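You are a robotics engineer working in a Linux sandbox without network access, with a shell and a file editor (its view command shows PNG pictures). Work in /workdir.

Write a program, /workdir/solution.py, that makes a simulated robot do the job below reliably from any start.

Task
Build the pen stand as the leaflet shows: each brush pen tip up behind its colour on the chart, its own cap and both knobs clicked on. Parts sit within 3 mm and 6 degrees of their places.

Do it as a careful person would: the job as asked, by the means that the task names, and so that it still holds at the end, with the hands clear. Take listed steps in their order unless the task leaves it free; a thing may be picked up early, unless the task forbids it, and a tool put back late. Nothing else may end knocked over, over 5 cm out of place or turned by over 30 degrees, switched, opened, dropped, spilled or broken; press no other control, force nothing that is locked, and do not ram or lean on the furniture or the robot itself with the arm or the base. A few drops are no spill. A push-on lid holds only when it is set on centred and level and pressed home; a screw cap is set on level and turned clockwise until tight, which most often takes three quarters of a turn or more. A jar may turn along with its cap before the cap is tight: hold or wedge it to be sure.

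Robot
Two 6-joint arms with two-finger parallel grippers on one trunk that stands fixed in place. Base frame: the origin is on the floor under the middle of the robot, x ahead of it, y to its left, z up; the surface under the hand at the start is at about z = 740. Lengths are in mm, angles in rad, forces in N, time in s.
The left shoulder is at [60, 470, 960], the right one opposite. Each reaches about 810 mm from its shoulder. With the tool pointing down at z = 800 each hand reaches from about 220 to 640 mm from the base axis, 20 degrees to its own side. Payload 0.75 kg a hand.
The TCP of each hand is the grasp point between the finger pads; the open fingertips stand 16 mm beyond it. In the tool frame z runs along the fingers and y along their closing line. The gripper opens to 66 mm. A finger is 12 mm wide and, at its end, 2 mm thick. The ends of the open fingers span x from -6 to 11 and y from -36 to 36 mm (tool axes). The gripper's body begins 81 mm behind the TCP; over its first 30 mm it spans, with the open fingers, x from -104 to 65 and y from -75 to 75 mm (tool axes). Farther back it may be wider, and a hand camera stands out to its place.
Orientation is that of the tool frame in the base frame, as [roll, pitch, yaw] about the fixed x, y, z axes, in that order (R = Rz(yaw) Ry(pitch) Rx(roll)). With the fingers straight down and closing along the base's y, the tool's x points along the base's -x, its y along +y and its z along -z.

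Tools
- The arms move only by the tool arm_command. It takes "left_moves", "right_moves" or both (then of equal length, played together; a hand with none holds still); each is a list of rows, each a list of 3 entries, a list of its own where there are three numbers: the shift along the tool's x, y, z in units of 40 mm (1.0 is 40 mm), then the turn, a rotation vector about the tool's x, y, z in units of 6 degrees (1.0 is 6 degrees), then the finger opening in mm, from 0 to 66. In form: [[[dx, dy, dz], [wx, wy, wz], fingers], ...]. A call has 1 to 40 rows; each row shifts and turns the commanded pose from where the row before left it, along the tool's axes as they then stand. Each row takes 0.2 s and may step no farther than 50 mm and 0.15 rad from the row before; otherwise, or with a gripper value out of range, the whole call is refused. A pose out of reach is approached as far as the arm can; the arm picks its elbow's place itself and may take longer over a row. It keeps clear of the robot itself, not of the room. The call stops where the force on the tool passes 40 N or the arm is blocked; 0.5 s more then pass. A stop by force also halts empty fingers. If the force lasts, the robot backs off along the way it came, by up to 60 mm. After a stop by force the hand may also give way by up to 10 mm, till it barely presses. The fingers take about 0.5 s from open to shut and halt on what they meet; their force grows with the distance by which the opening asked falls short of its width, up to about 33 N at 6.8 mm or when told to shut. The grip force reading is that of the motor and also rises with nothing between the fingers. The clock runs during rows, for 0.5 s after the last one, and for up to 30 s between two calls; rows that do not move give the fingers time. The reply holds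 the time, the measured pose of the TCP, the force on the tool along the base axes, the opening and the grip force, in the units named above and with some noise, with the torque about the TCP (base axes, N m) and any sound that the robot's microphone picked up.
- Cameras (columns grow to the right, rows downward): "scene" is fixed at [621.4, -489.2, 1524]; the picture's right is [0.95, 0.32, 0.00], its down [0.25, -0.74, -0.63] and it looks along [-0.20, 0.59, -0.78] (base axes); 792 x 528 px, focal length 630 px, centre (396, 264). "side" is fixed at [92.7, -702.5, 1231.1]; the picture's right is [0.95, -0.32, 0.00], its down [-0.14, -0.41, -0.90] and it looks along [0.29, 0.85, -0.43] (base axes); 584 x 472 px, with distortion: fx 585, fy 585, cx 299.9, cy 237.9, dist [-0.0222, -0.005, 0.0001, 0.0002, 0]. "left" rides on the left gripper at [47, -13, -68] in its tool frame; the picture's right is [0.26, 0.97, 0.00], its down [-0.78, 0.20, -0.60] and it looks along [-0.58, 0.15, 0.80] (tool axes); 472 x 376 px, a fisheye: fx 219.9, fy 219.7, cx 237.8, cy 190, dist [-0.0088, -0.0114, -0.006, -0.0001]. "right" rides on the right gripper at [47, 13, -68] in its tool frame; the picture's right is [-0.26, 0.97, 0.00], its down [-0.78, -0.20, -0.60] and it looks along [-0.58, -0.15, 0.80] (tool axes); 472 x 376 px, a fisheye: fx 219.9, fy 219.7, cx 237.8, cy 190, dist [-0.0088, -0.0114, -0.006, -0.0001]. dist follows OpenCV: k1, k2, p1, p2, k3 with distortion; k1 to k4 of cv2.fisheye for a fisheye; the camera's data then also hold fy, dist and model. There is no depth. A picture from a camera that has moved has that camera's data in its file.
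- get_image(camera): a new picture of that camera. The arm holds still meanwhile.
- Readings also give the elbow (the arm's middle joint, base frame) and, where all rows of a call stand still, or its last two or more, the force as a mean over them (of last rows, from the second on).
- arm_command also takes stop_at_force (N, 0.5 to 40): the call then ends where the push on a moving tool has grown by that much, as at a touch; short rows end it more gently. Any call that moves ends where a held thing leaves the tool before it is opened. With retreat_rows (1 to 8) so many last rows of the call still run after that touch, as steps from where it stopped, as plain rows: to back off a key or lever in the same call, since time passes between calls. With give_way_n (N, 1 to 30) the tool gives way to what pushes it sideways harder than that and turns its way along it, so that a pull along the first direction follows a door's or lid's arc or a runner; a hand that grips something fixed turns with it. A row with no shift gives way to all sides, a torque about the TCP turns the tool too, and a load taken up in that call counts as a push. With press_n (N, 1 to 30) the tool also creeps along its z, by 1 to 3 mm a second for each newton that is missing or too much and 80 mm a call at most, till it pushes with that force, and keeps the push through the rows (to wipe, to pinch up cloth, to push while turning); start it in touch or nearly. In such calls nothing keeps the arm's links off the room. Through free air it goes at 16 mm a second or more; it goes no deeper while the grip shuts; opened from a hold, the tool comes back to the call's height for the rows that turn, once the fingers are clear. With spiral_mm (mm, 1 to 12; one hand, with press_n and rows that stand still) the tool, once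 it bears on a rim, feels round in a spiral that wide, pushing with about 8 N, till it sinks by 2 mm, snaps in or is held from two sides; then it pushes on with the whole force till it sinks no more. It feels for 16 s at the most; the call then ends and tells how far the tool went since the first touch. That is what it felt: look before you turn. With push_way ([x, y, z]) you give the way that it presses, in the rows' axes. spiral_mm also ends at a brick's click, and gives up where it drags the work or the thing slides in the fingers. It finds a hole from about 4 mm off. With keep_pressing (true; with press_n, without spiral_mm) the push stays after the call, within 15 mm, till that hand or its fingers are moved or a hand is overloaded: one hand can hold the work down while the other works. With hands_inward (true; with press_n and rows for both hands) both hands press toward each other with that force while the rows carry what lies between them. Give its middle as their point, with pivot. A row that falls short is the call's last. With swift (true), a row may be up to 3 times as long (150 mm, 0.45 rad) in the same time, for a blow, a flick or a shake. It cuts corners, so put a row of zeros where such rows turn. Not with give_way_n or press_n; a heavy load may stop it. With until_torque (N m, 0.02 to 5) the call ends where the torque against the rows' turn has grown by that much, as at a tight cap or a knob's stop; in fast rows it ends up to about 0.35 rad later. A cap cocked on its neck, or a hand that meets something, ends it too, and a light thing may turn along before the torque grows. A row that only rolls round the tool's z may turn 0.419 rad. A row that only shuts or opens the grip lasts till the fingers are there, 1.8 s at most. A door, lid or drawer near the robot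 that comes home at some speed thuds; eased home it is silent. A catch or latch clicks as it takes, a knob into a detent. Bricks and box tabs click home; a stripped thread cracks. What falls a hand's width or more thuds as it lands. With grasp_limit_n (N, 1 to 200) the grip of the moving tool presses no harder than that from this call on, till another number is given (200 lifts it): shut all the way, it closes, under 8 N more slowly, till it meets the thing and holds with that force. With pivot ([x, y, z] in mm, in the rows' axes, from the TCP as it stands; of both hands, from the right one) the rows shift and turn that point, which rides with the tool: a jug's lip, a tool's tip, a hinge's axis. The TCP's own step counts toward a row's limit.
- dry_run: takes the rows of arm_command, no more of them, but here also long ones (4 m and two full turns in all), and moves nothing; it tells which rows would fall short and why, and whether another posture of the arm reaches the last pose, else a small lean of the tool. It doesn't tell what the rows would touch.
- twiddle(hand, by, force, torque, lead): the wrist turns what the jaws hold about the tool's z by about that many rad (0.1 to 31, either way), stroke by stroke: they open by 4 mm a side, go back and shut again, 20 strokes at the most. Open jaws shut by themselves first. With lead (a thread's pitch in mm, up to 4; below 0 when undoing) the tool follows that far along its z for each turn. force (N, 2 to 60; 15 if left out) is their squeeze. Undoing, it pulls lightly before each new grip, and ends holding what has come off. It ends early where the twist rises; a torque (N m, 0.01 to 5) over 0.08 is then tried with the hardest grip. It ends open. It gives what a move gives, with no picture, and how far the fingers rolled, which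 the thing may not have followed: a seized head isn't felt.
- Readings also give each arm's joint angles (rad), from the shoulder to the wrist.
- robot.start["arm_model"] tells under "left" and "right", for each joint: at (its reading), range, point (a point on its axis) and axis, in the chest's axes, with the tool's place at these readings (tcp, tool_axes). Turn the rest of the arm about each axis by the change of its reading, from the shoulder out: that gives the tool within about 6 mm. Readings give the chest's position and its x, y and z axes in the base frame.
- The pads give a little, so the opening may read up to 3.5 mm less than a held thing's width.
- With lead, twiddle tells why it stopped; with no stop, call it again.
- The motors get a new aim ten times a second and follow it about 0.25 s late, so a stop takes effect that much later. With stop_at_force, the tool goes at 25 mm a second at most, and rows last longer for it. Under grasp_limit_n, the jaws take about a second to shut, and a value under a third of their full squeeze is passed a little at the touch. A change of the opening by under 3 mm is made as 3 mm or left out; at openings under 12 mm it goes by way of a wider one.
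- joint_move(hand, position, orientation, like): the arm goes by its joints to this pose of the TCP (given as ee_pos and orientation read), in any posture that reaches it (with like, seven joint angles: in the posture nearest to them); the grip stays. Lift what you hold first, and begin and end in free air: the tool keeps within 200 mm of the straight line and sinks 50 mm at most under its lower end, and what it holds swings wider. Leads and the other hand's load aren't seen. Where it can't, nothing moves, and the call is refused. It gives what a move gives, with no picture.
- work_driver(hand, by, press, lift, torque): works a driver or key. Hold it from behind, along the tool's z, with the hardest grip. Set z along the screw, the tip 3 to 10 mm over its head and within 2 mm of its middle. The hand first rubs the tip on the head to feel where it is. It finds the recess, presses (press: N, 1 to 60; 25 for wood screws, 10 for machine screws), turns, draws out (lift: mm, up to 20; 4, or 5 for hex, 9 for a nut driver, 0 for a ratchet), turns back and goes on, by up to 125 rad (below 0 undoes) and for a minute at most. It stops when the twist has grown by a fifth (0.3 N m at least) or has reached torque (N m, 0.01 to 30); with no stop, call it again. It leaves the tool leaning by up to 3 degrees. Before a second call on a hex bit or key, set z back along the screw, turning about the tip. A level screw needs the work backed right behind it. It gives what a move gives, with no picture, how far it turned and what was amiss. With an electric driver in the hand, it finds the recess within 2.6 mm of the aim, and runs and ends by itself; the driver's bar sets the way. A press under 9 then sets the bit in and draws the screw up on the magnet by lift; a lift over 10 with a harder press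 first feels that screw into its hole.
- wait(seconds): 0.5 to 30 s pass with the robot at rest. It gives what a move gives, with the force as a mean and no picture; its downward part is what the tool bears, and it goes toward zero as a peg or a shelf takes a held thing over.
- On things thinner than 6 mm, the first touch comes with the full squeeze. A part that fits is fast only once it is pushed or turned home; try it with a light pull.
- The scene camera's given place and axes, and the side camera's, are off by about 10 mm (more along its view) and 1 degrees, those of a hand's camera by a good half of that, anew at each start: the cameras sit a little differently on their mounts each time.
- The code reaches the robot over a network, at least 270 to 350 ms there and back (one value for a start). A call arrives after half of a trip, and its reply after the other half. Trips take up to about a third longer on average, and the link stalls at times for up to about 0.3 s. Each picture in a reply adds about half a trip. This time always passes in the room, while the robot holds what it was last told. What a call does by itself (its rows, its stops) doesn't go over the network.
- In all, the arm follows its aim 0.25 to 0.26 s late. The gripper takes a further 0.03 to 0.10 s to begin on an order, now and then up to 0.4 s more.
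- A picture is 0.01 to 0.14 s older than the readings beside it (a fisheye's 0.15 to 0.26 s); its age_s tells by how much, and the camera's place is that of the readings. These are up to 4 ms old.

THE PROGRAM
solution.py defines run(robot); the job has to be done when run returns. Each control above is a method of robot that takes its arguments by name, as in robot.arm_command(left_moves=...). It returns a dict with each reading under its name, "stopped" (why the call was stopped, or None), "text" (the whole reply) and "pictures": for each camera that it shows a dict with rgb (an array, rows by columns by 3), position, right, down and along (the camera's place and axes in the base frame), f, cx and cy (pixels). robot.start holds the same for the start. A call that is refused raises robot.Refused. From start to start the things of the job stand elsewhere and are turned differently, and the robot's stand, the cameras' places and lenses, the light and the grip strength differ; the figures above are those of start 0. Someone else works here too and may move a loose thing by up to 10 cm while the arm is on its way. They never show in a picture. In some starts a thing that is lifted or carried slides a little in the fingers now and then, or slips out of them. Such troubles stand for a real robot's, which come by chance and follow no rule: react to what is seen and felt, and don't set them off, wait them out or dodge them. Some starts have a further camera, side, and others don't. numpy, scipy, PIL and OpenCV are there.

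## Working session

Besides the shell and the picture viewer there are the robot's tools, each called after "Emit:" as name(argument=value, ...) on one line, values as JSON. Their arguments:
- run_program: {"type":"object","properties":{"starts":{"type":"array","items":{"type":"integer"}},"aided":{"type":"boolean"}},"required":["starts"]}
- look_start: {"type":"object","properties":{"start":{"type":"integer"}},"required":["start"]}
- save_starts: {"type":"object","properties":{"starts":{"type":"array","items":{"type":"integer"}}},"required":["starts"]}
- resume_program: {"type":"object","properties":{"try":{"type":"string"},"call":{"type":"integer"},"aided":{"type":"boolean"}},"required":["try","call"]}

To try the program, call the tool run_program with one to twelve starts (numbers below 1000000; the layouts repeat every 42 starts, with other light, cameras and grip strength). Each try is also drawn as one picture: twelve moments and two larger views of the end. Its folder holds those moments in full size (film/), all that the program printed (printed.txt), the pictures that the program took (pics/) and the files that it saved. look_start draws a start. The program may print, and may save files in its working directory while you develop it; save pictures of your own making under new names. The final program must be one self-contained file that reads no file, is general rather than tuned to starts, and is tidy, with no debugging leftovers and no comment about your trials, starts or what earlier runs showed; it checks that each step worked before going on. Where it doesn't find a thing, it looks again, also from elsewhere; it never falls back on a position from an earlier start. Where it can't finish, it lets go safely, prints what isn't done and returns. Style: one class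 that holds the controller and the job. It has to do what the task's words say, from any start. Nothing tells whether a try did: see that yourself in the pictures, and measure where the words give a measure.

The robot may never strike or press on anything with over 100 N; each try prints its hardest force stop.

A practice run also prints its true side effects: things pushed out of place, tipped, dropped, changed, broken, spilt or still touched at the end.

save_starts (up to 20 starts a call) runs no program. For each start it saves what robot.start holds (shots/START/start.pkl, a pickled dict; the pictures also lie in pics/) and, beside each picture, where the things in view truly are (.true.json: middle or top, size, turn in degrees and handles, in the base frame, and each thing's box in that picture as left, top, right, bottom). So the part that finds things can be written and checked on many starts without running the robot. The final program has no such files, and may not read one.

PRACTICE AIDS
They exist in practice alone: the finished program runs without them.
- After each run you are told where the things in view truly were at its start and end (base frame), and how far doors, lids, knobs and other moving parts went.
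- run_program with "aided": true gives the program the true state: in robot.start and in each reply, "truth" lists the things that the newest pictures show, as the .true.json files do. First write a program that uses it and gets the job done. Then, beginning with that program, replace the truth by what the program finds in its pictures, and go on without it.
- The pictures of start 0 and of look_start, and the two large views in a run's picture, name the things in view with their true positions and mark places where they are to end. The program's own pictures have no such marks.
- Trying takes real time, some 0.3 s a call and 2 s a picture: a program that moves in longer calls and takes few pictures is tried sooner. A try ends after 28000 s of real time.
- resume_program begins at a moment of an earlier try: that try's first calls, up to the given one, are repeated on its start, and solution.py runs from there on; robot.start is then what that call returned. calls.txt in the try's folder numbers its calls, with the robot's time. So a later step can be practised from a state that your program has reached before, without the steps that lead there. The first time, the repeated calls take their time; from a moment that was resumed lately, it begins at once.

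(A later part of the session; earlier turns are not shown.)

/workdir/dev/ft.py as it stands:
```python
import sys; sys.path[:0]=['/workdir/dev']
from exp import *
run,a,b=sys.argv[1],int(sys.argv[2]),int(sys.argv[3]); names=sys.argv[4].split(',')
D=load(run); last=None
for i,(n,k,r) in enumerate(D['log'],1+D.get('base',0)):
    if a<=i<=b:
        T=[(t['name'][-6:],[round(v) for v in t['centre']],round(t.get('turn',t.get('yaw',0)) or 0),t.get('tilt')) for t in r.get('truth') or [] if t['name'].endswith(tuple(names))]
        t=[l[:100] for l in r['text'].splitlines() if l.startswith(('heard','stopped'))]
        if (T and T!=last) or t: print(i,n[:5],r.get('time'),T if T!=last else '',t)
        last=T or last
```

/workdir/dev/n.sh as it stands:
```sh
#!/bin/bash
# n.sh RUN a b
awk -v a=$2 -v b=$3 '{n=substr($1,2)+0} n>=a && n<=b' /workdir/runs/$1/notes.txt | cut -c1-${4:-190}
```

Emit:
run_program(starts=[9,19,30,8,10,12,16,23], aided=true)

```text
start 9: the program ran to its end; ended at 1863 s after 823 calls; force stops 0; side effects: none; picture: runs/034_start9/film.png
truly, at the start (base frame, mm): pen stand foot middle [513.0, -28.0, 752.0], turned -86.0 degrees; pillar middle [651.0, 16.0, 776.0], turned 105.0 degrees; pillar middle [539.0, -440.0, 749.0], turned 154.0 degrees; pen deck middle [407.0, -211.0, 756.0], turned -97.0 degrees; colour chart middle [622.0, 164.0, 765.0], turned -101.0 degrees; red brush pen middle [374.0, 139.0, 759.0], turned -96.0 degrees; orange brush pen middle [386.0, 247.0, 759.0], turned -96.0 degrees; yellow brush pen middle [367.0, 67.0, 759.0], turned -96.0 degrees; green brush pen middle [382.0, 211.0, 759.0], turned -96.0 degrees; blue brush pen middle [389.0, 282.0, 759.0], turned -96.0 degrees; purple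 brush pen middle [371.0, 103.0, 759.0], turned -96.0 degrees; pink brush pen middle [378.0, 174.0, 759.0], turned -96.0 degrees; pillar knob middle [526.0, -280.0, 765.0], turned -118.0 degrees; pillar knob middle [498.0, -333.0, 765.0], turned -118.0 degrees; red brush pen cap middle [304.0, -160.0, 768.0], turned -95.0 degrees; orange brush pen cap middle [276.0, -271.0, 758.0], turned -77.0 degrees
truly, at the end (base frame, mm): pen stand foot middle [513.0, -28.0, 752.0], turned -85.0 degrees; pillar middle [511.0, 102.0, 787.0], turned 40.0 degrees; pillar middle [532.0, -157.0, 787.0], turned -139.0 degrees; pen deck middle [521.0, -27.0, 808.0], turned 95.0 degrees; colour chart middle [487.0, -31.0, 770.0], turned -85.0 degrees; red brush pen middle [514.0, 69.0, 818.0], turned -178.0 degrees; orange brush pen middle [516.0, 36.0, 818.0], turned -96.0 degrees; yellow brush pen middle [518.0, 4.0, 818.0], turned -90.0 degrees; green brush pen middle [521.0, -28.0, 818.0], turned -96.0 degrees; blue brush pen middle [524.0, -59.0, 818.0], turned -95.0 degrees; purple brush pen middle [526.0, -91.0, 818.0], turned -113.0 degrees; pink brush pen middle [528.0, -123.0, 818.0], turned 14.0 degrees; pillar knob middle [511.0, 102.0, 821.0], turned -156.0 degrees; pillar knob middle [532.0, -157.0, 821.0], turned -177.0 degrees; red brush pen cap middle [514.0, 69.0, 878.0], turned -17.0 degrees; orange brush pen cap middle [516.0, 36.0, 878.0], turned -144.0 degrees
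111 the right hand does not get to the pillar
118 the right hand does not get to the pillar
126 the right hand does not get to the pillar
134 the right hand does not get to the pillar
141 the right hand does not get to the pillar
149 the right hand does not get to the pillar
158 the right hand does not get to the pillar
167 the right hand does not get to the pillar
The pen stand is built.
calls 823 real 2080 robot 1496 cpu 405 MB 516

start 19: the program ran to its end; ended at 1587 s after 813 calls; force stops 0; side effects: none; picture: runs/034_start19/film.png
truly, at the start (base frame, mm): pen stand foot middle [565.0, 100.0, 752.0], turned -89.0 degrees; pillar middle [517.0, -305.0, 776.0], turned -81.0 degrees; pillar middle [660.0, -302.0, 776.0], turned -94.0 degrees; pen deck middle [470.0, -129.0, 756.0], turned -85.0 degrees; colour chart middle [677.0, 214.0, 765.0], turned -91.0 degrees; red brush pen middle [412.0, 188.0, 759.0], turned -107.0 degrees; orange brush pen middle [443.0, 292.0, 759.0], turned -107.0 degrees; yellow brush pen middle [391.0, 118.0, 759.0], turned -107.0 degrees; green brush pen middle [433.0, 257.0, 759.0], turned -107.0 degrees; blue brush pen middle [454.0, 325.0, 759.0], turned -107.0 degrees; purple brush pen middle [401.0, 153.0, 759.0], turned -107.0 degrees; pink brush pen middle [422.0, 222.0, 759.0], turned -107.0 degrees; pillar knob middle [571.0, -143.0, 765.0], turned -78.0 degrees; pillar knob middle [584.0, -201.0, 765.0], turned -78.0 degrees; red brush pen cap middle [379.0, -85.0, 758.0], turned 162.0 degrees; orange brush pen cap middle [359.0, -204.0, 768.0], turned -91.0 degrees
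truly, at the end (base frame, mm): pen stand foot middle [564.0, 99.0, 752.0], turned -89.0 degrees; pillar middle [574.0, -31.0, 787.0], turned 12.0 degrees; pillar middle [570.0, 229.0, 787.0], turned -32.0 degrees; pen deck middle [572.0, 99.0, 808.0], turned -89.0 degrees; colour chart middle [538.0, 99.0, 770.0], turned -89.0 degrees; red brush pen middle [570.0, 195.0, 818.0], turned -66.0 degrees; orange brush pen middle [571.0, 163.0, 818.0], turned -64.0 degrees; yellow brush pen middle [572.0, 131.0, 818.0], turned -64.0 degrees; green brush pen middle [572.0, 99.0, 818.0], turned -78.0 degrees; blue brush pen middle [572.0, 68.0, 818.0], turned -78.0 degrees; purple brush pen middle [573.0, 36.0, 818.0], turned -77.0 degrees; pink brush pen middle [574.0, 4.0, 818.0], turned -101.0 degrees; pillar knob middle [570.0, 229.0, 821.0], turned 11.0 degrees; pillar knob middle [574.0, -31.0, 821.0], turned -42.0 degrees; red brush pen cap middle [570.0, 195.0, 878.0], turned -163.0 degrees; orange brush pen cap middle [571.0, 163.0, 878.0], turned 167.0 degrees
272 the left hand does not get to the chart
The pen stand is built.
calls 813 real 1715 robot 1347 cpu 200 MB 408

start 30: the program ran to its end; ended at 1391 s after 693 calls; force stops 0; side effects: none; picture: runs/034_start30/film.png
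truly, at the start (base frame, mm): pen stand foot middle [475.0, 101.0, 752.0], turned 93.0 degrees; pillar middle [556.0, 7.0, 776.0], turned -77.0 degrees; pillar middle [624.0, 1.0, 776.0], turned -130.0 degrees; pen deck middle [382.0, -62.0, 756.0], turned -88.0 degrees; colour chart middle [590.0, 292.0, 765.0], turned -79.0 degrees; red brush pen middle [326.0, 275.0, 759.0], turned -77.0 degrees; orange brush pen middle [303.0, 380.0, 759.0], turned -77.0 degrees; yellow brush pen middle [342.0, 203.0, 759.0], turned -77.0 degrees; green brush pen middle [310.0, 345.0, 759.0], turned -77.0 degrees; blue brush pen middle [295.0, 414.0, 759.0], turned -77.0 degrees; purple brush pen middle [334.0, 238.0, 759.0], turned -77.0 degrees; pink brush pen middle [319.0, 309.0, 759.0], turned -77.0 degrees; pillar knob middle [550.0, -168.0, 765.0], turned -81.0 degrees; pillar knob middle [559.0, -227.0, 765.0], turned -81.0 degrees; red brush pen cap middle [281.0, -21.0, 768.0], turned -91.0 degrees; orange brush pen cap middle [280.0, -141.0, 768.0], turned -91.0 degrees
truly, at the end (base frame, mm): pen stand foot middle [475.0, 101.0, 752.0], turned 93.0 degrees; pillar middle [461.0, 231.0, 787.0], turned -120.0 degrees; pillar middle [473.0, -29.0, 787.0], turned -76.0 degrees; pen deck middle [467.0, 102.0, 808.0], turned -87.0 degrees; colour chart middle [502.0, 102.0, 770.0], turned 93.0 degrees; red brush pen middle [472.0, 5.0, 818.0], turned -93.0 degrees; orange brush pen middle [470.0, 37.0, 818.0], turned -78.0 degrees; yellow brush pen middle [469.0, 69.0, 818.0], turned -76.0 degrees; green brush pen middle [468.0, 101.0, 818.0], turned -76.0 degrees; blue brush pen middle [466.0, 133.0, 819.0], turned -76.0 degrees; purple brush pen middle [464.0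, 165.0, 818.0], turned -41.0 degrees; pink brush pen middle [462.0, 197.0, 818.0], turned -166.0 degrees; pillar knob middle [461.0, 231.0, 821.0], turned -8.0 degrees; pillar knob middle [473.0, -29.0, 821.0], turned -4.0 degrees; red brush pen cap middle [472.0, 5.0, 878.0], turned -28.0 degrees; orange brush pen cap middle [470.0, 37.0, 878.0], turned -78.0 degrees
600 the green cap slid in the fingers
Trouble: no grip takes the green cap to its place.
Trouble: no grip takes the green cap to its place.
Not in place: green cap
calls 693 real 1523 robot 1142 cpu 209 MB 405

start 8: the program ran to its end; ended at 1505 s after 807 calls; force stops 0; side effects: none; picture: runs/034_start8/film.png
truly, at the start (base frame, mm): pen stand foot middle [517.0, 70.0, 752.0], turned -90.0 degrees; pillar middle [269.0, -290.0, 776.0], turned 151.0 degrees; pillar middle [432.0, -351.0, 776.0], turned 165.0 degrees; pen deck middle [426.0, -171.0, 756.0], turned -97.0 degrees; colour chart middle [599.0, 240.0, 765.0], turned -87.0 degrees; red brush pen middle [363.0, 149.0, 759.0], turned -97.0 degrees; orange brush pen middle [376.0, 256.0, 759.0], turned -97.0 degrees; yellow brush pen middle [354.0, 76.0, 759.0], turned -97.0 degrees; green brush pen middle [372.0, 220.0, 759.0], turned -97.0 degrees; blue brush pen middle [380.0, 291.0, 759.0], turned -97.0 degrees; purple brush pen middle [359.0, 112.0, 759.0], turned -97.0 degrees; pink brush pen middle [367.0, 183.0, 759.0], turned -97.0 degrees; pillar knob middle [583.0, -212.0, 765.0], turned -102.0 degrees; pillar knob middle [571.0, -271.0, 765.0], turned -102.0 degrees; red brush pen cap middle [317.0, -100.0, 768.0], turned -90.0 degrees; orange brush pen cap middle [317.0, -220.0, 768.0],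 turned -90.0 degrees
truly, at the end (base frame, mm): pen stand foot middle [517.0, 70.0, 752.0], turned -90.0 degrees; pillar middle [526.0, 200.0, 787.0], turned 23.0 degrees; pillar middle [524.0, -60.0, 787.0], turned -79.0 degrees; pen deck middle [524.0, 70.0, 808.0], turned -90.0 degrees; colour chart middle [491.0, 71.0, 770.0], turned -90.0 degrees; red brush pen middle [526.0, 167.0, 818.0], turned -79.0 degrees; orange brush pen middle [525.0, 135.0, 818.0], turned -68.0 degrees; yellow brush pen middle [525.0, 103.0, 818.0], turned -84.0 degrees; green brush pen middle [525.0, 70.0, 818.0], turned -86.0 degrees; blue brush pen middle [525.0, 38.0, 818.0], turned -101.0 degrees; purple brush pen middle [524.0, 6.0, 818.0], turned -102.0 degrees; pink brush pen middle [524.0, -26.0, 818.0], turned -124.0 degrees; pillar knob middle [526.0, 200.0, 821.0], turned -83.0 degrees; pillar knob middle [524.0, -60.0, 821.0], turned -57.0 degrees; red brush pen cap middle [526.0, 167.0, 878.0], turned -32.0 degrees; orange brush pen cap middle [525.0, 135.0, 878.0], turned -152.0 degrees
186 the knob is not where it should be
198 the knob is not where it should be
579 the left hand does not get to the orange cap
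741 the pink cap is not where it should be
The pen stand is built.
calls 807 real 1587 robot 1235 cpu 197 MB 449

start 10: the program ran to its end; ended at 2105 s after 1073 calls; force stops 0; side effects: none; picture: runs/034_start10/film.png
truly, at the start (base frame, mm): pen stand foot middle [460.0, 63.0, 752.0], turned -86.0 degrees; pillar middle [599.0, -59.0, 776.0], turned 101.0 degrees; pillar middle [606.0, 52.0, 776.0], turned 90.0 degrees; pen deck middle [362.0, -144.0, 756.0], turned -86.0 degrees; colour chart middle [595.0, 210.0, 765.0], turned -109.0 degrees; red brush pen middle [321.0, 191.0, 759.0], turned -85.0 degrees; orange brush pen middle [312.0, 298.0, 759.0], turned -85.0 degrees; yellow brush pen middle [326.0, 118.0, 759.0], turned -85.0 degrees; green brush pen middle [315.0, 262.0, 759.0], turned -85.0 degrees; blue brush pen middle [309.0, 333.0, 759.0], turned -85.0 degrees; purple brush pen middle [324.0, 154.0, 759.0], turned -85.0 degrees; pink brush pen middle [318.0, 226.0, 759.0], turned -85.0 degrees; pillar knob middle [554.0, -138.0, 765.0], turned -126.0 degrees; pillar knob middle [518.0, -186.0, 765.0], turned -126.0 degrees; red brush pen cap middle [267.0, -78.0, 768.0], turned -83.0 degrees; orange brush pen cap middle [281.0, -198.0, 768.0], turned -83.0 degrees
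truly, at the end (base frame, mm): pen stand foot middle [458.0, 62.0, 752.0], turned -87.0 degrees; pillar middle [474.0, -67.0, 787.0], turned 172.0 degrees; pillar middle [459.0, 192.0, 787.0], turned 134.0 degrees; pen deck middle [466.0, 62.0, 808.0], turned -87.0 degrees; colour chart middle [433.0, 61.0, 770.0], turned -87.0 degrees; red brush pen middle [460.0, 158.0, 818.0], turned 173.0 degrees; orange brush pen middle [463.0, 127.0, 818.0], turned -59.0 degrees; yellow brush pen middle [465.0, 94.0, 818.0], turned -53.0 degrees; green brush pen middle [466.0, 62.0, 818.0], turned -66.0 degrees; blue brush pen middle [468.0, 30.0, 818.0], turned -76.0 degrees; purple brush pen middle [470.0, -2.0, 818.0], turned -77.0 degrees; pink brush pen middle [472.0, -34.0, 818.0], turned -58.0 degrees; pillar knob middle [459.0, 192.0, 821.0], turned -59.0 degrees; pillar knob middle [474.0, -67.0, 821.0], turned -113.0 degrees; red brush pen cap middle [460.0, 158.0, 878.0], turned -25.0 degrees; orange brush pen cap middle [463.0, 127.0, 878.0], turned -166.0 degrees
259 the left hand does not get to the chart
595 the orange cap is not where it should be
638 the orange cap is not where it should be
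688 the orange cap is not where it should be
730 the orange cap is not where it should be
747 the orange cap is not where it should be
801 the orange cap is not where it should be
853 the orange cap is not where it should be
The pen stand is built.
calls 1073 real 2096 robot 1589 cpu 322 MB 799

start 12: the program ran to its end; ended at 437 s after 214 calls; force stops 0; side effects: none; picture: runs/034_start12/film.png
truly, at the start (base frame, mm): pen stand foot middle [557.0, 6.0, 752.0], turned -92.0 degrees; pillar middle [648.0, 4.0, 776.0], turned -164.0 degrees; pillar middle [474.0, -399.0, 776.0], turned -128.0 degrees; pen deck middle [462.0, -176.0, 756.0], turned -88.0 degrees; colour chart middle [650.0, 168.0, 765.0], turned -86.0 degrees; red brush pen middle [388.0, 128.0, 759.0], turned -93.0 degrees; orange brush pen middle [393.0, 236.0, 759.0], turned -93.0 degrees; yellow brush pen middle [384.0, 55.0, 759.0], turned -93.0 degrees; green brush pen middle [391.0, 200.0, 759.0], turned -93.0 degrees; blue brush pen middle [395.0, 271.0, 759.0], turned -93.0 degrees; purple brush pen middle [386.0, 91.0, 759.0], turned -93.0 degrees; pink brush pen middle [389.0, 163.0, 759.0], turned -93.0 degrees; pillar knob middle [555.0, -244.0, 765.0], turned -69.0 degrees; pillar knob middle [577.0, -300.0, 765.0], turned -69.0 degrees; red brush pen cap middle [363.0, -94.0, 768.0], turned -90.0 degrees; orange brush pen cap middle [364.0, -214.0, 768.0], turned -90.0 degrees
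truly, at the end (base frame, mm): pen stand foot middle [556.0, 5.0, 752.0], turned -92.0 degrees; pillar middle [628.0, 26.0, 749.0], turned -131.0 degrees; pillar middle [560.0, -125.0, 787.0], turned -40.0 degrees; pen deck middle [462.0, -176.0, 756.0], turned -88.0 degrees; colour chart middle [650.0, 168.0, 765.0], turned -86.0 degrees; red brush pen middle [388.0, 128.0, 759.0], turned -93.0 degrees; orange brush pen middle [393.0, 236.0, 759.0], turned -93.0 degrees; yellow brush pen middle [384.0, 55.0, 759.0], turned -93.0 degrees; green brush pen middle [391.0, 200.0, 759.0], turned -93.0 degrees; blue brush pen middle [395.0, 271.0, 759.0], turned -93.0 degrees; purple brush pen middle [386.0, 91.0, 759.0], turned -93.0 degrees; pink brush pen middle [389.0, 163.0, 759.0], turned -93.0 degrees; pillar knob middle [555.0, -244.0, 765.0], turned -69.0 degrees; pillar knob middle [577.0, -300.0, 765.0], turned -69.0 degrees; red brush pen cap middle [363.0, -94.0, 768.0], turned -90.0 degrees; orange brush pen cap middle [364.0, -214.0, 768.0], turned -90.0 degrees
107 the pillar is not where it should be
Trouble: no grip takes the pillar to its place.
207 the pillar is not where it should be
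Trouble: no grip takes the pillar to its place.
Not in place: pillar, deck, knob, knob, chart, red pen, orange pen, yellow pen, green pen, blue pen, purple pen, pink pen, red cap, orange cap, yellow cap, green cap, blue cap, purple cap, pink cap
calls 214 real 496 robot 254 cpu 103 MB 567

start 16: the program ran to its end; ended at 2090 s after 1037 calls; force stops 0; side effects: none; picture: runs/034_start16/film.png
truly, at the start (base frame, mm): pen stand foot middle [455.0, 70.0, 752.0], turned -92.0 degrees; pillar middle [332.0, -311.0, 776.0], turned 8.0 degrees; pillar middle [413.0, -303.0, 776.0], turned 2.0 degrees; pen deck middle [354.0, -90.0, 756.0], turned -88.0 degrees; colour chart middle [568.0, 296.0, 765.0], turned -102.0 degrees; red brush pen middle [311.0, 207.0, 759.0], turned -83.0 degrees; orange brush pen middle [298.0, 314.0, 759.0], turned -83.0 degrees; yellow brush pen middle [320.0, 134.0, 759.0], turned -83.0 degrees; green brush pen middle [303.0, 278.0, 759.0], turned -83.0 degrees; blue brush pen middle [294.0, 349.0, 759.0], turned -83.0 degrees; purple brush pen middle [316.0, 170.0, 759.0], turned -83.0 degrees; pink brush pen middle [307.0, 242.0, 759.0], turned -83.0 degrees; pillar knob middle [471.0, -198.0, 765.0], turned -75.0 degrees; pillar knob middle [486.0, -256.0, 765.0], turned -75.0 degrees; red brush pen cap middle [240.0, -87.0, 768.0], turned -90.0 degrees; orange brush pen cap middle [239.0, -207.0, 768.0], turned -90.0 degrees
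truly, at the end (base frame, mm): pen stand foot middle [456.0, 71.0, 752.0], turned -91.0 degrees; pillar middle [461.0, -59.0, 787.0], turned 56.0 degrees; pillar middle [467.0, 201.0, 787.0], turned 145.0 degrees; pen deck middle [464.0, 71.0, 808.0], turned -91.0 degrees; colour chart middle [406.0, 74.0, 755.0], turned -91.0 degrees; red brush pen middle [466.0, 167.0, 818.0], turned 174.0 degrees; orange brush pen middle [465.0, 134.0, 818.0], turned -67.0 degrees; yellow brush pen middle [465.0, 103.0, 818.0], turned -65.0 degrees; green brush pen middle [464.0, 71.0, 818.0], turned -66.0 degrees; blue brush pen middle [462.0, 39.0, 818.0], turned -79.0 degrees; purple brush pen middle [462.0, 6.0, 818.0], turned -95.0 degrees; pink brush pen middle [462.0, -25.0, 818.0], turned -80.0 degrees; pillar knob middle [467.0, 201.0, 821.0], turned -11.0 degrees; pillar knob middle [461.0, -59.0, 821.0], turned 1.0 degrees; red brush pen cap middle [466.0, 167.0, 878.0], turned -3.0 degrees; orange brush pen cap middle [465.0, 134.0, 878.0], turned 136.0 degrees
171 the pillar slid in the fingers
390 the chart is not where it should be
Trouble: the chart is not to be seen.
Trouble: the chart is not to be seen.
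745 the orange cap is not where it should be
794 the orange cap is not where it should be
849 the foot is not where it should be
860 the foot is not where it should be
Not in place: chart
calls 1037 real 2957 robot 1658 cpu 1070 MB 636

start 23: the program ran to its end; ended at 1477 s after 782 calls; force stops 0; side effects: none; picture: runs/034_start23/film.png
truly, at the start (base frame, mm): pen stand foot middle [521.0, 45.0, 752.0], turned -88.0 degrees; pillar middle [721.0, -278.0, 776.0], turned 25.0 degrees; pillar middle [314.0, -355.0, 776.0], turned 58.0 degrees; pen deck middle [378.0, -141.0, 756.0], turned -82.0 degrees; colour chart middle [670.0, 203.0, 765.0], turned -93.0 degrees; red brush pen middle [377.0, 227.0, 759.0], turned -90.0 degrees; orange brush pen middle [376.0, 335.0, 759.0], turned -90.0 degrees; yellow brush pen middle [378.0, 154.0, 759.0], turned -90.0 degrees; green brush pen middle [377.0, 299.0, 759.0], turned -90.0 degrees; blue brush pen middle [376.0, 370.0, 759.0], turned -90.0 degrees; purple brush pen middle [378.0, 190.0, 759.0], turned -90.0 degrees; pink brush pen middle [377.0, 262.0, 759.0], turned -90.0 degrees; pillar knob middle [520.0, -179.0, 765.0], turned -119.0 degrees; pillar knob middle [491.0, -231.0, 765.0], turned -119.0 degrees; red brush pen cap middle [290.0, -112.0, 768.0], turned -86.0 degrees; orange brush pen cap middle [298.0, -232.0, 768.0], turned -86.0 degrees
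truly, at the end (base frame, mm): pen stand foot middle [520.0, 45.0, 752.0], turned -89.0 degrees; pillar middle [525.0, 175.0, 787.0], turned 125.0 degrees; pillar middle [531.0, -85.0, 787.0], turned 166.0 degrees; pen deck middle [527.0, 44.0, 808.0], turned -89.0 degrees; colour chart middle [494.0, 44.0, 770.0], turned -89.0 degrees; red brush pen middle [526.0, 141.0, 818.0], turned 179.0 degrees; orange brush pen middle [526.0, 109.0, 818.0], turned -81.0 degrees; yellow brush pen middle [528.0, 76.0, 818.0], turned -78.0 degrees; green brush pen middle [528.0, 45.0, 818.0], turned -100.0 degrees; blue brush pen middle [529.0, 13.0, 818.0], turned -102.0 degrees; purple brush pen middle [529.0, -20.0, 818.0], turned -115.0 degrees; pink brush pen middle [530.0, -51.0, 818.0], turned -115.0 degrees; pillar knob middle [525.0, 175.0, 821.0], turned -82.0 degrees; pillar knob middle [531.0, -85.0, 821.0], turned -146.0 degrees; red brush pen cap middle [526.0, 141.0, 878.0], turned -24.0 degrees; orange brush pen cap middle [526.0, 109.0, 878.0], turned -133.0 degrees
The pen stand is built.
calls 782 real 1659 robot 1296 cpu 201 MB 426
```

```bash
cd /workdir && bash dev/n.sh 034_start12 50 214 165 | grep -v "down"; python3 dev/ft.py 034_start12 98 108 pillar | cut -c1-170
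```

```text
[56] found orange pen 0.97 pink pen 0.98 orange cap 1.07 pink cap 0.92
[101] plan pillar take  left grip 56.00 [-6.9 0.0 70.7] lean 56.00 q [41.0 67.0 42.0 -32.0 18.0 37.0] gape 16 cost 4.25
[105]  look l pillar 0.95 0.94 true [648, 4, 776] t0 est [646.7 0.8 776.2]
[107] TROUBLE the pillar is not where it should be
[114]  find pillar 3 0.00
[153]  find pillar 21 0.00
[153]  find pillar 21 1.28 true [623, 24, 756] t70 est [623.2 19.3 756.5] up -0.32
[153] plan pillar take  left grip 140.00 [-7.1 0.0 17.5] lean 37.57 q [34.0 72.0 31.0 24.0 46.0 2.0] gape 16 cost 4.89
[158]  look l pillar 0.87 0.88 true [623, 24, 756] t70 est [623.7 20.1 756.3]
[163]  track l [] [-0.0 0.0 0.3 0.0 1.1 0.0] doubt 2.11 w 16.40 true [623, 24, 799] t70 est [623.2 20.4 798.1]
[165]  track l f0.97 [0.63, 0.62] [-0.5 0.3 1.1 0.3 1.5 -0.0] doubt 0.62 w 16.40 true [623, 22, 782] t70 est [624.3 18.4 780.7]
[167]  track l f0.95 [0.63, 0.6] [-0.4 0.5 1.7 0.5 1.5 -0.0] doubt 0.53 w 16.40 true [620, 22, 767] t70 est [621.3 17.5 765.5]
[171] plan pillar take  right grip 15.00 [-0.2 0.0 36.3] lean 14.39 q [16.0 30.0 108.0 -22.0 41.0 92.0] gape 16 cost 1.00
[176]  look r pillar 0.92 0.90 true [474, -399, 776] t0 est [470.4 -401.5 776.3]
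[182]  track r [0.83, 0.77, 0.69, 0.6] [-0.2 -0.2 0.8 0.2 0.4 -0.0] doubt 2.89 w 16.40 true [473, -398, 822] t1 est [469.3 -400.3 822.2]
[182] plan pillar put GOAL right grip 15.39 [-0.2 0.3 35.5] lean 15.31 q [35.0 53.0 59.0 -2.0 53.0 8.0] gape 16 cost 1.13
[184]  track r f0.87 [0.84, 0.81, 0.71, 0.63] [-0.2 -0.1 0.8 0.2 0.3 -0.0] doubt 0.54 w 16.40 true [560, -125, 824] t1 est [559.3 -126.2 823.9]
[186]  track r f0.83 [0.88, 0.82, 0.73, 0.66] [-0.3 -0.1 0.9 0.2 0.3 -0.0] doubt 0.50 w 16.40 true [559, -126, 807] t1 est [558.1 -127.1 807.0]
[189]   above [-0.2 -0.6 0.4 -0.2 0.1 0.3] F [-6.1 -4.3 0.5]
[197]   pushed [-1.1 -0.4 -0.3 -0.2 0.0 0.1] F [3.6 2.8 2.0]
[200]  seated r pillar 1.05 0.95 False true [560, -125, 787] t0 est [558.2 -126.6 787.2]
[202]  seated r pillar 1.02 0.96 False true [560, -125, 787] t0 est [557.9 -126.7 787.4]
[205]  seated l pillar 1.04 0.96 False true [560, -125, 787] t0 est [557.6 -126.6 787.7]
[205] === done pillar 412
[205] plan pillar take  left grip 140.00 [-7.1 0.0 17.5] lean 37.74 q [34.0 72.0 31.0 24.0 45.0 3.0] gape 16 cost 4.69
[207]  look l pillar 0.48 true [628, 26, 749] t90 est [624.3 19.6 756.4]
[207] TROUBLE the pillar is not where it should be
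[213]  find pillar 3 1.11 true [628, 26, 749] t90 est [632.5 19.1 748.8] up -0.00
98 arm_c 229.4 [('pillar', [648, 4, 776], -164, 0), ('pillar', [474, -399, 776], -128, 0)] []
107 arm_c 246.9 [('pillar', [623, 24, 756], -130, 70), ('pillar', [474, -399, 776], -128, 0)] []
```

```bash
cd /workdir; ls; ls src dev; wc -l src/*; cat src/g_plan.py
```

```text
__pycache__
build.py
dev
pics
runs
shots
solution.py
src
start0
util.py
v
dev:
__pycache__
at.py
bias.py
calls.py
cc.py
core.py
dbg.py
ed.py
ends.py
exp.py
fdbg.py
findruns
findtest.py
fit1.py
fit2.py
fit3.py
fit4.py
foot.pkl
ft.py
full.py
handover.txt
ins.py
jj.py
kin.py
looks.py
margins.py
moved.py
n.sh
off.py
plantest.py
plot.py
post.py
probe.py
qq.py
rep.py
seatre.py
see.py
src_022
src_023
src_027
src_032
stiff.py
stress.py
sum.sh
tap.py
tr.py
zoom.py

src:
a_geometry.py
b_shapes.py
c_pictures.py
d_filter.py
e_motion.py
f_find.py
g_plan.py
h_work.py
i_job.py
z_run.py
   203 src/a_geometry.py
   338 src/b_shapes.py
   224 src/c_pictures.py
   246 src/d_filter.py
   224 src/e_motion.py
   133 src/f_find.py
   148 src/g_plan.py
   309 src/h_work.py
   291 src/i_job.py
     2 src/z_run.py
  2118 total
    # ------------------------------------------------------------ planning

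    def station(self, shape, pose, entry=0.0, tilts=(0,), spins=None):
        """A place for a part, with the turns from there that serve as well."""
        angles = range(0, 360, 15 if shape.round else 180 if shape is DECK else 360)
        spins = spins or [turn("z", radians(angle)) for angle in angles]
        return Record(pose=pose, on_foot=inv(self.pose(self.foot)) @ pose, entry=entry, holds={},
                      shape=shape, turns=list(product(spins, tilts)))

    @staticmethod
    def too_low(station, grip_pose):
        """Whether the fingers on a pillar would reach the foot before its shoulder does."""
        return (station.shape is PILLAR and station.entry and station.pose[2, 2] > 0.9
                and apply(grip_pose, gripper(18, False).cloud)[:, 2].min() < PEG_LENGTH + 0.5)

    def holds(self, station, hand, grip):
        """The ways for a hand to have a grip on a part at a station, the handiest first."""
        if (hand, grip) not in station.holds:
            found = station.holds[hand, grip] = []
            for spin, tilt in () if self.too_low(station, grip.pose) else station.turns:
                tool = station.pose @ spin @ grip.pose
                if tilt:
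                    pivot = frame(station.pose[:3, :3], apply(tool, (0, 0, 10)))
                    tool = pivot @ turn("x", radians(tilt)) @ inv(pivot) @ tool
                handy = tool[2, 2] < 0.1 + grip.slack / 10 and spin[2, 0] * grip.pose[0, 3] <= 0
                q = inverse(hand, tool, REACH + grip.slack) if handy else None
                if q is not None:
                    # The straighter the elbow, the less steady the aim.
                    cost = (0.11 / np.sin((q[2] - ELBOW_BEND) / 2) ** 2 + np.exp((0.4 - q[4]) / 0.15)
                            + np.exp((q[4] - 2.1) / 0.1) + 0.1 * (q[3] ** 2 + q[5] ** 2)
                            + (1 + tool[2, 2]) + tilt ** 2 / 40 + (spin[2, 0] / 0.08) ** 2)
                    cost += sum(5 * np.exp(-norm(between(failed.tool, tool) / spread(40, 25)) ** 2)
                                for failed in self.shunned if failed.hand == hand)
                    found.append(Record(hand=hand, grip=grip, station=station, spin=spin,
                                        tool=tool, q=q, cost=cost, gape=None,
                                        on_part=inv(station.pose) @ tool))
            found.sort(key=lambda hold: hold.cost)
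        return station.holds[hand, grip]

    @staticmethod
    def backed_off(tool, way):
        """The tool's pose on its way from a hold: back along its fingers and upward."""
        return shift(*way * unit((0, 0, 0.6) - tool[:3, 2])) @ tool

    def check_room(self, hold, scene):
        """Chooses how wide the fingers open for a hold, and adds what tightness costs."""
        grip, entry = hold.grip, hold.station.entry
        tools = [hold.tool, self.backed_off(hold.tool, 15), self.backed_off(hold.tool, 55),
                 shift(z=entry / 2 + 8) @ hold.tool, shift(z=entry + 25) @ hold.tool]
        hold.gape, cost = 0, np.inf
        postures = [inverse(hold.hand, tool, REACH + 4 + grip.slack) for tool in tools]
        if all(q is not None and abs(q - hold.q).max() < 1.2 for q in postures):
            body = gather([(gripper(grip.width + 8, fingers=False), np.eye(4))])
            room = min(clearance(body, tool, scene) for tool in tools)
            for gape in (16, 10, 6) if room > 4 - grip.slack else ():
                fingers = gather([(gripper(grip.width + gape, False), np.eye(4))])
                gap = min(clearance(fingers, tool, scene) for tool in tools)
                price = 6 / gape + np.exp((8 - room) / 4) + 1.5 * np.exp(-gap / 1.2)
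                if gap > -1 - grip.slack and price < cost:
                    hold.gape, cost = gape, price
        hold.cost += cost

    def best_hold(self, station, hand, grip, scene, limit):
        best = None
        for hold in self.holds(station, hand, grip):
            if hold.gape is None and hold.cost < limit:
                self.check_room(hold, scene)
            if hold.cost < limit:
                best, limit = hold, hold.cost
        return best

    def best_leg(self, stations, options, scene):
        """The hand and grip that best serve at all these stations: their cost, and the holds."""
        bounds = [(grip.cost + sum(min((hold.cost for hold in self.holds(station, hand, grip)),
                                       default=np.inf) for station in stations), hand, grip)
                  for hand, grip in options]
        best, limit = [], 40.0
        for bound, hand, grip in sorted(bounds, key=lambda entry: entry[0]):
            holds, cost = [], grip.cost
            for station in stations if bound < limit else ():
                hold = self.best_hold(station, hand, grip, scene, limit - cost)
                if not hold:
                    break
                holds, cost = holds + [hold], cost + hold.cost
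            if len(holds) == len(stations):
                best, limit = holds, cost
        return (limit if best else np.inf), best

    def as_held(self, hand):
        arm = self.arms[hand]
        return [(hand, Record(pose=inv(arm.holds.local), width=arm.grip.width, cost=0, slack=3))]

    def stopovers(self, part, scene):
        """Places between the arms where a part can wait for another grip, with what that costs."""
        stops = [(station, 4) for station in self.free_places(part.shape, part.shape.stopovers, scene)]
        if part in self.pillars:
            holes = [self.pose(self.foot) @ shift(x, ROW_Y, -PEG_LENGTH) for x in PEN_X[1::2]]
            return ([(self.station(PILLAR, hole, PEG_LENGTH), 4) for hole in holes]
                    + [(station, 12) for station, _ in stops])
        return stops

    def free_places(self, shape, rests, scene):
        """Stations on the bare table before the foot, for each of these ways to rest there."""
        x, y = self.foot.local[:2, 3]
        spots = np.array(list(product(x + np.arange(-220, -50, 12), y + np.arange(-270, 100, 12),
                                      [TABLE + 4])))
        stations = []
        for rest in rests:
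            body = apply(rest, shape.solid.cloud)[::9] * (1, 1, 0)
            room = np.min([np.minimum(distance(spots + at, scene), 30) for at in body], 0)
            room[spots[:, 0] + body[:, 0].min() < x - 235] = 0
            worth = room - 0.1 * np.hypot(spots[:, 0] - 200, 1.5 * spots[:, 1])
            for _ in range(2 if len(rests) > 1 else 3):
                if (room > 12).any():
                    spot = spots[np.argmax(np.where(room > 12, worth, -np.inf))]
                    stations.append(self.station(shape, shift(*spot[:2], TABLE) @ rest))
                    room[norm(spots - spot, axis=1) < 60] = 0
        return stations

    def obstacles(self, part):
        tools = [arm.tool for arm in self.arms.values()]
        return gather(self.solids(but=[part, *tools]) + self.furniture)

    def plan(self, part, goal):
        """The next hold on a part's way to a goal: to take it or, if it is held, to put it."""
        scene, anyhow = self.obstacles(part), list(product(HANDS, part.shape.grips))
        start, choices = [], [anyhow]
        if self.holder(part):
            choices = [self.as_held(self.holder(part))]
        else:
            tilts = (0, -4, 4, -8, 8, -13, 13, -18, 18) if part is self.chart else (0,)
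            lift = max(12, part.shape.entry * (part.parent is self.foot))
            start = [self.station(part.shape, self.pose(part), lift, tilts)]
            choices.append([(hand, Record(**{**vars(grip), "slack": 2})) for hand, grip in anyhow])
        for options in choices:
            least, best = self.best_leg(start + [goal], options, scene)
            for stop, toll in self.stopovers(part, scene) if least > 14 else ():
                if toll + 4 > least:
                    break
                cost, holds = self.best_leg(start + [stop], options, scene)
                if cost + toll < least:
                    cost += toll + min(self.best_leg([stop, goal], anyhow, scene)[0], 50)
                    if cost < least:
                        least, best = cost, holds
            if best:
                return best[0]
        raise Trouble(f"no grip takes the {part.name} to its place")
```

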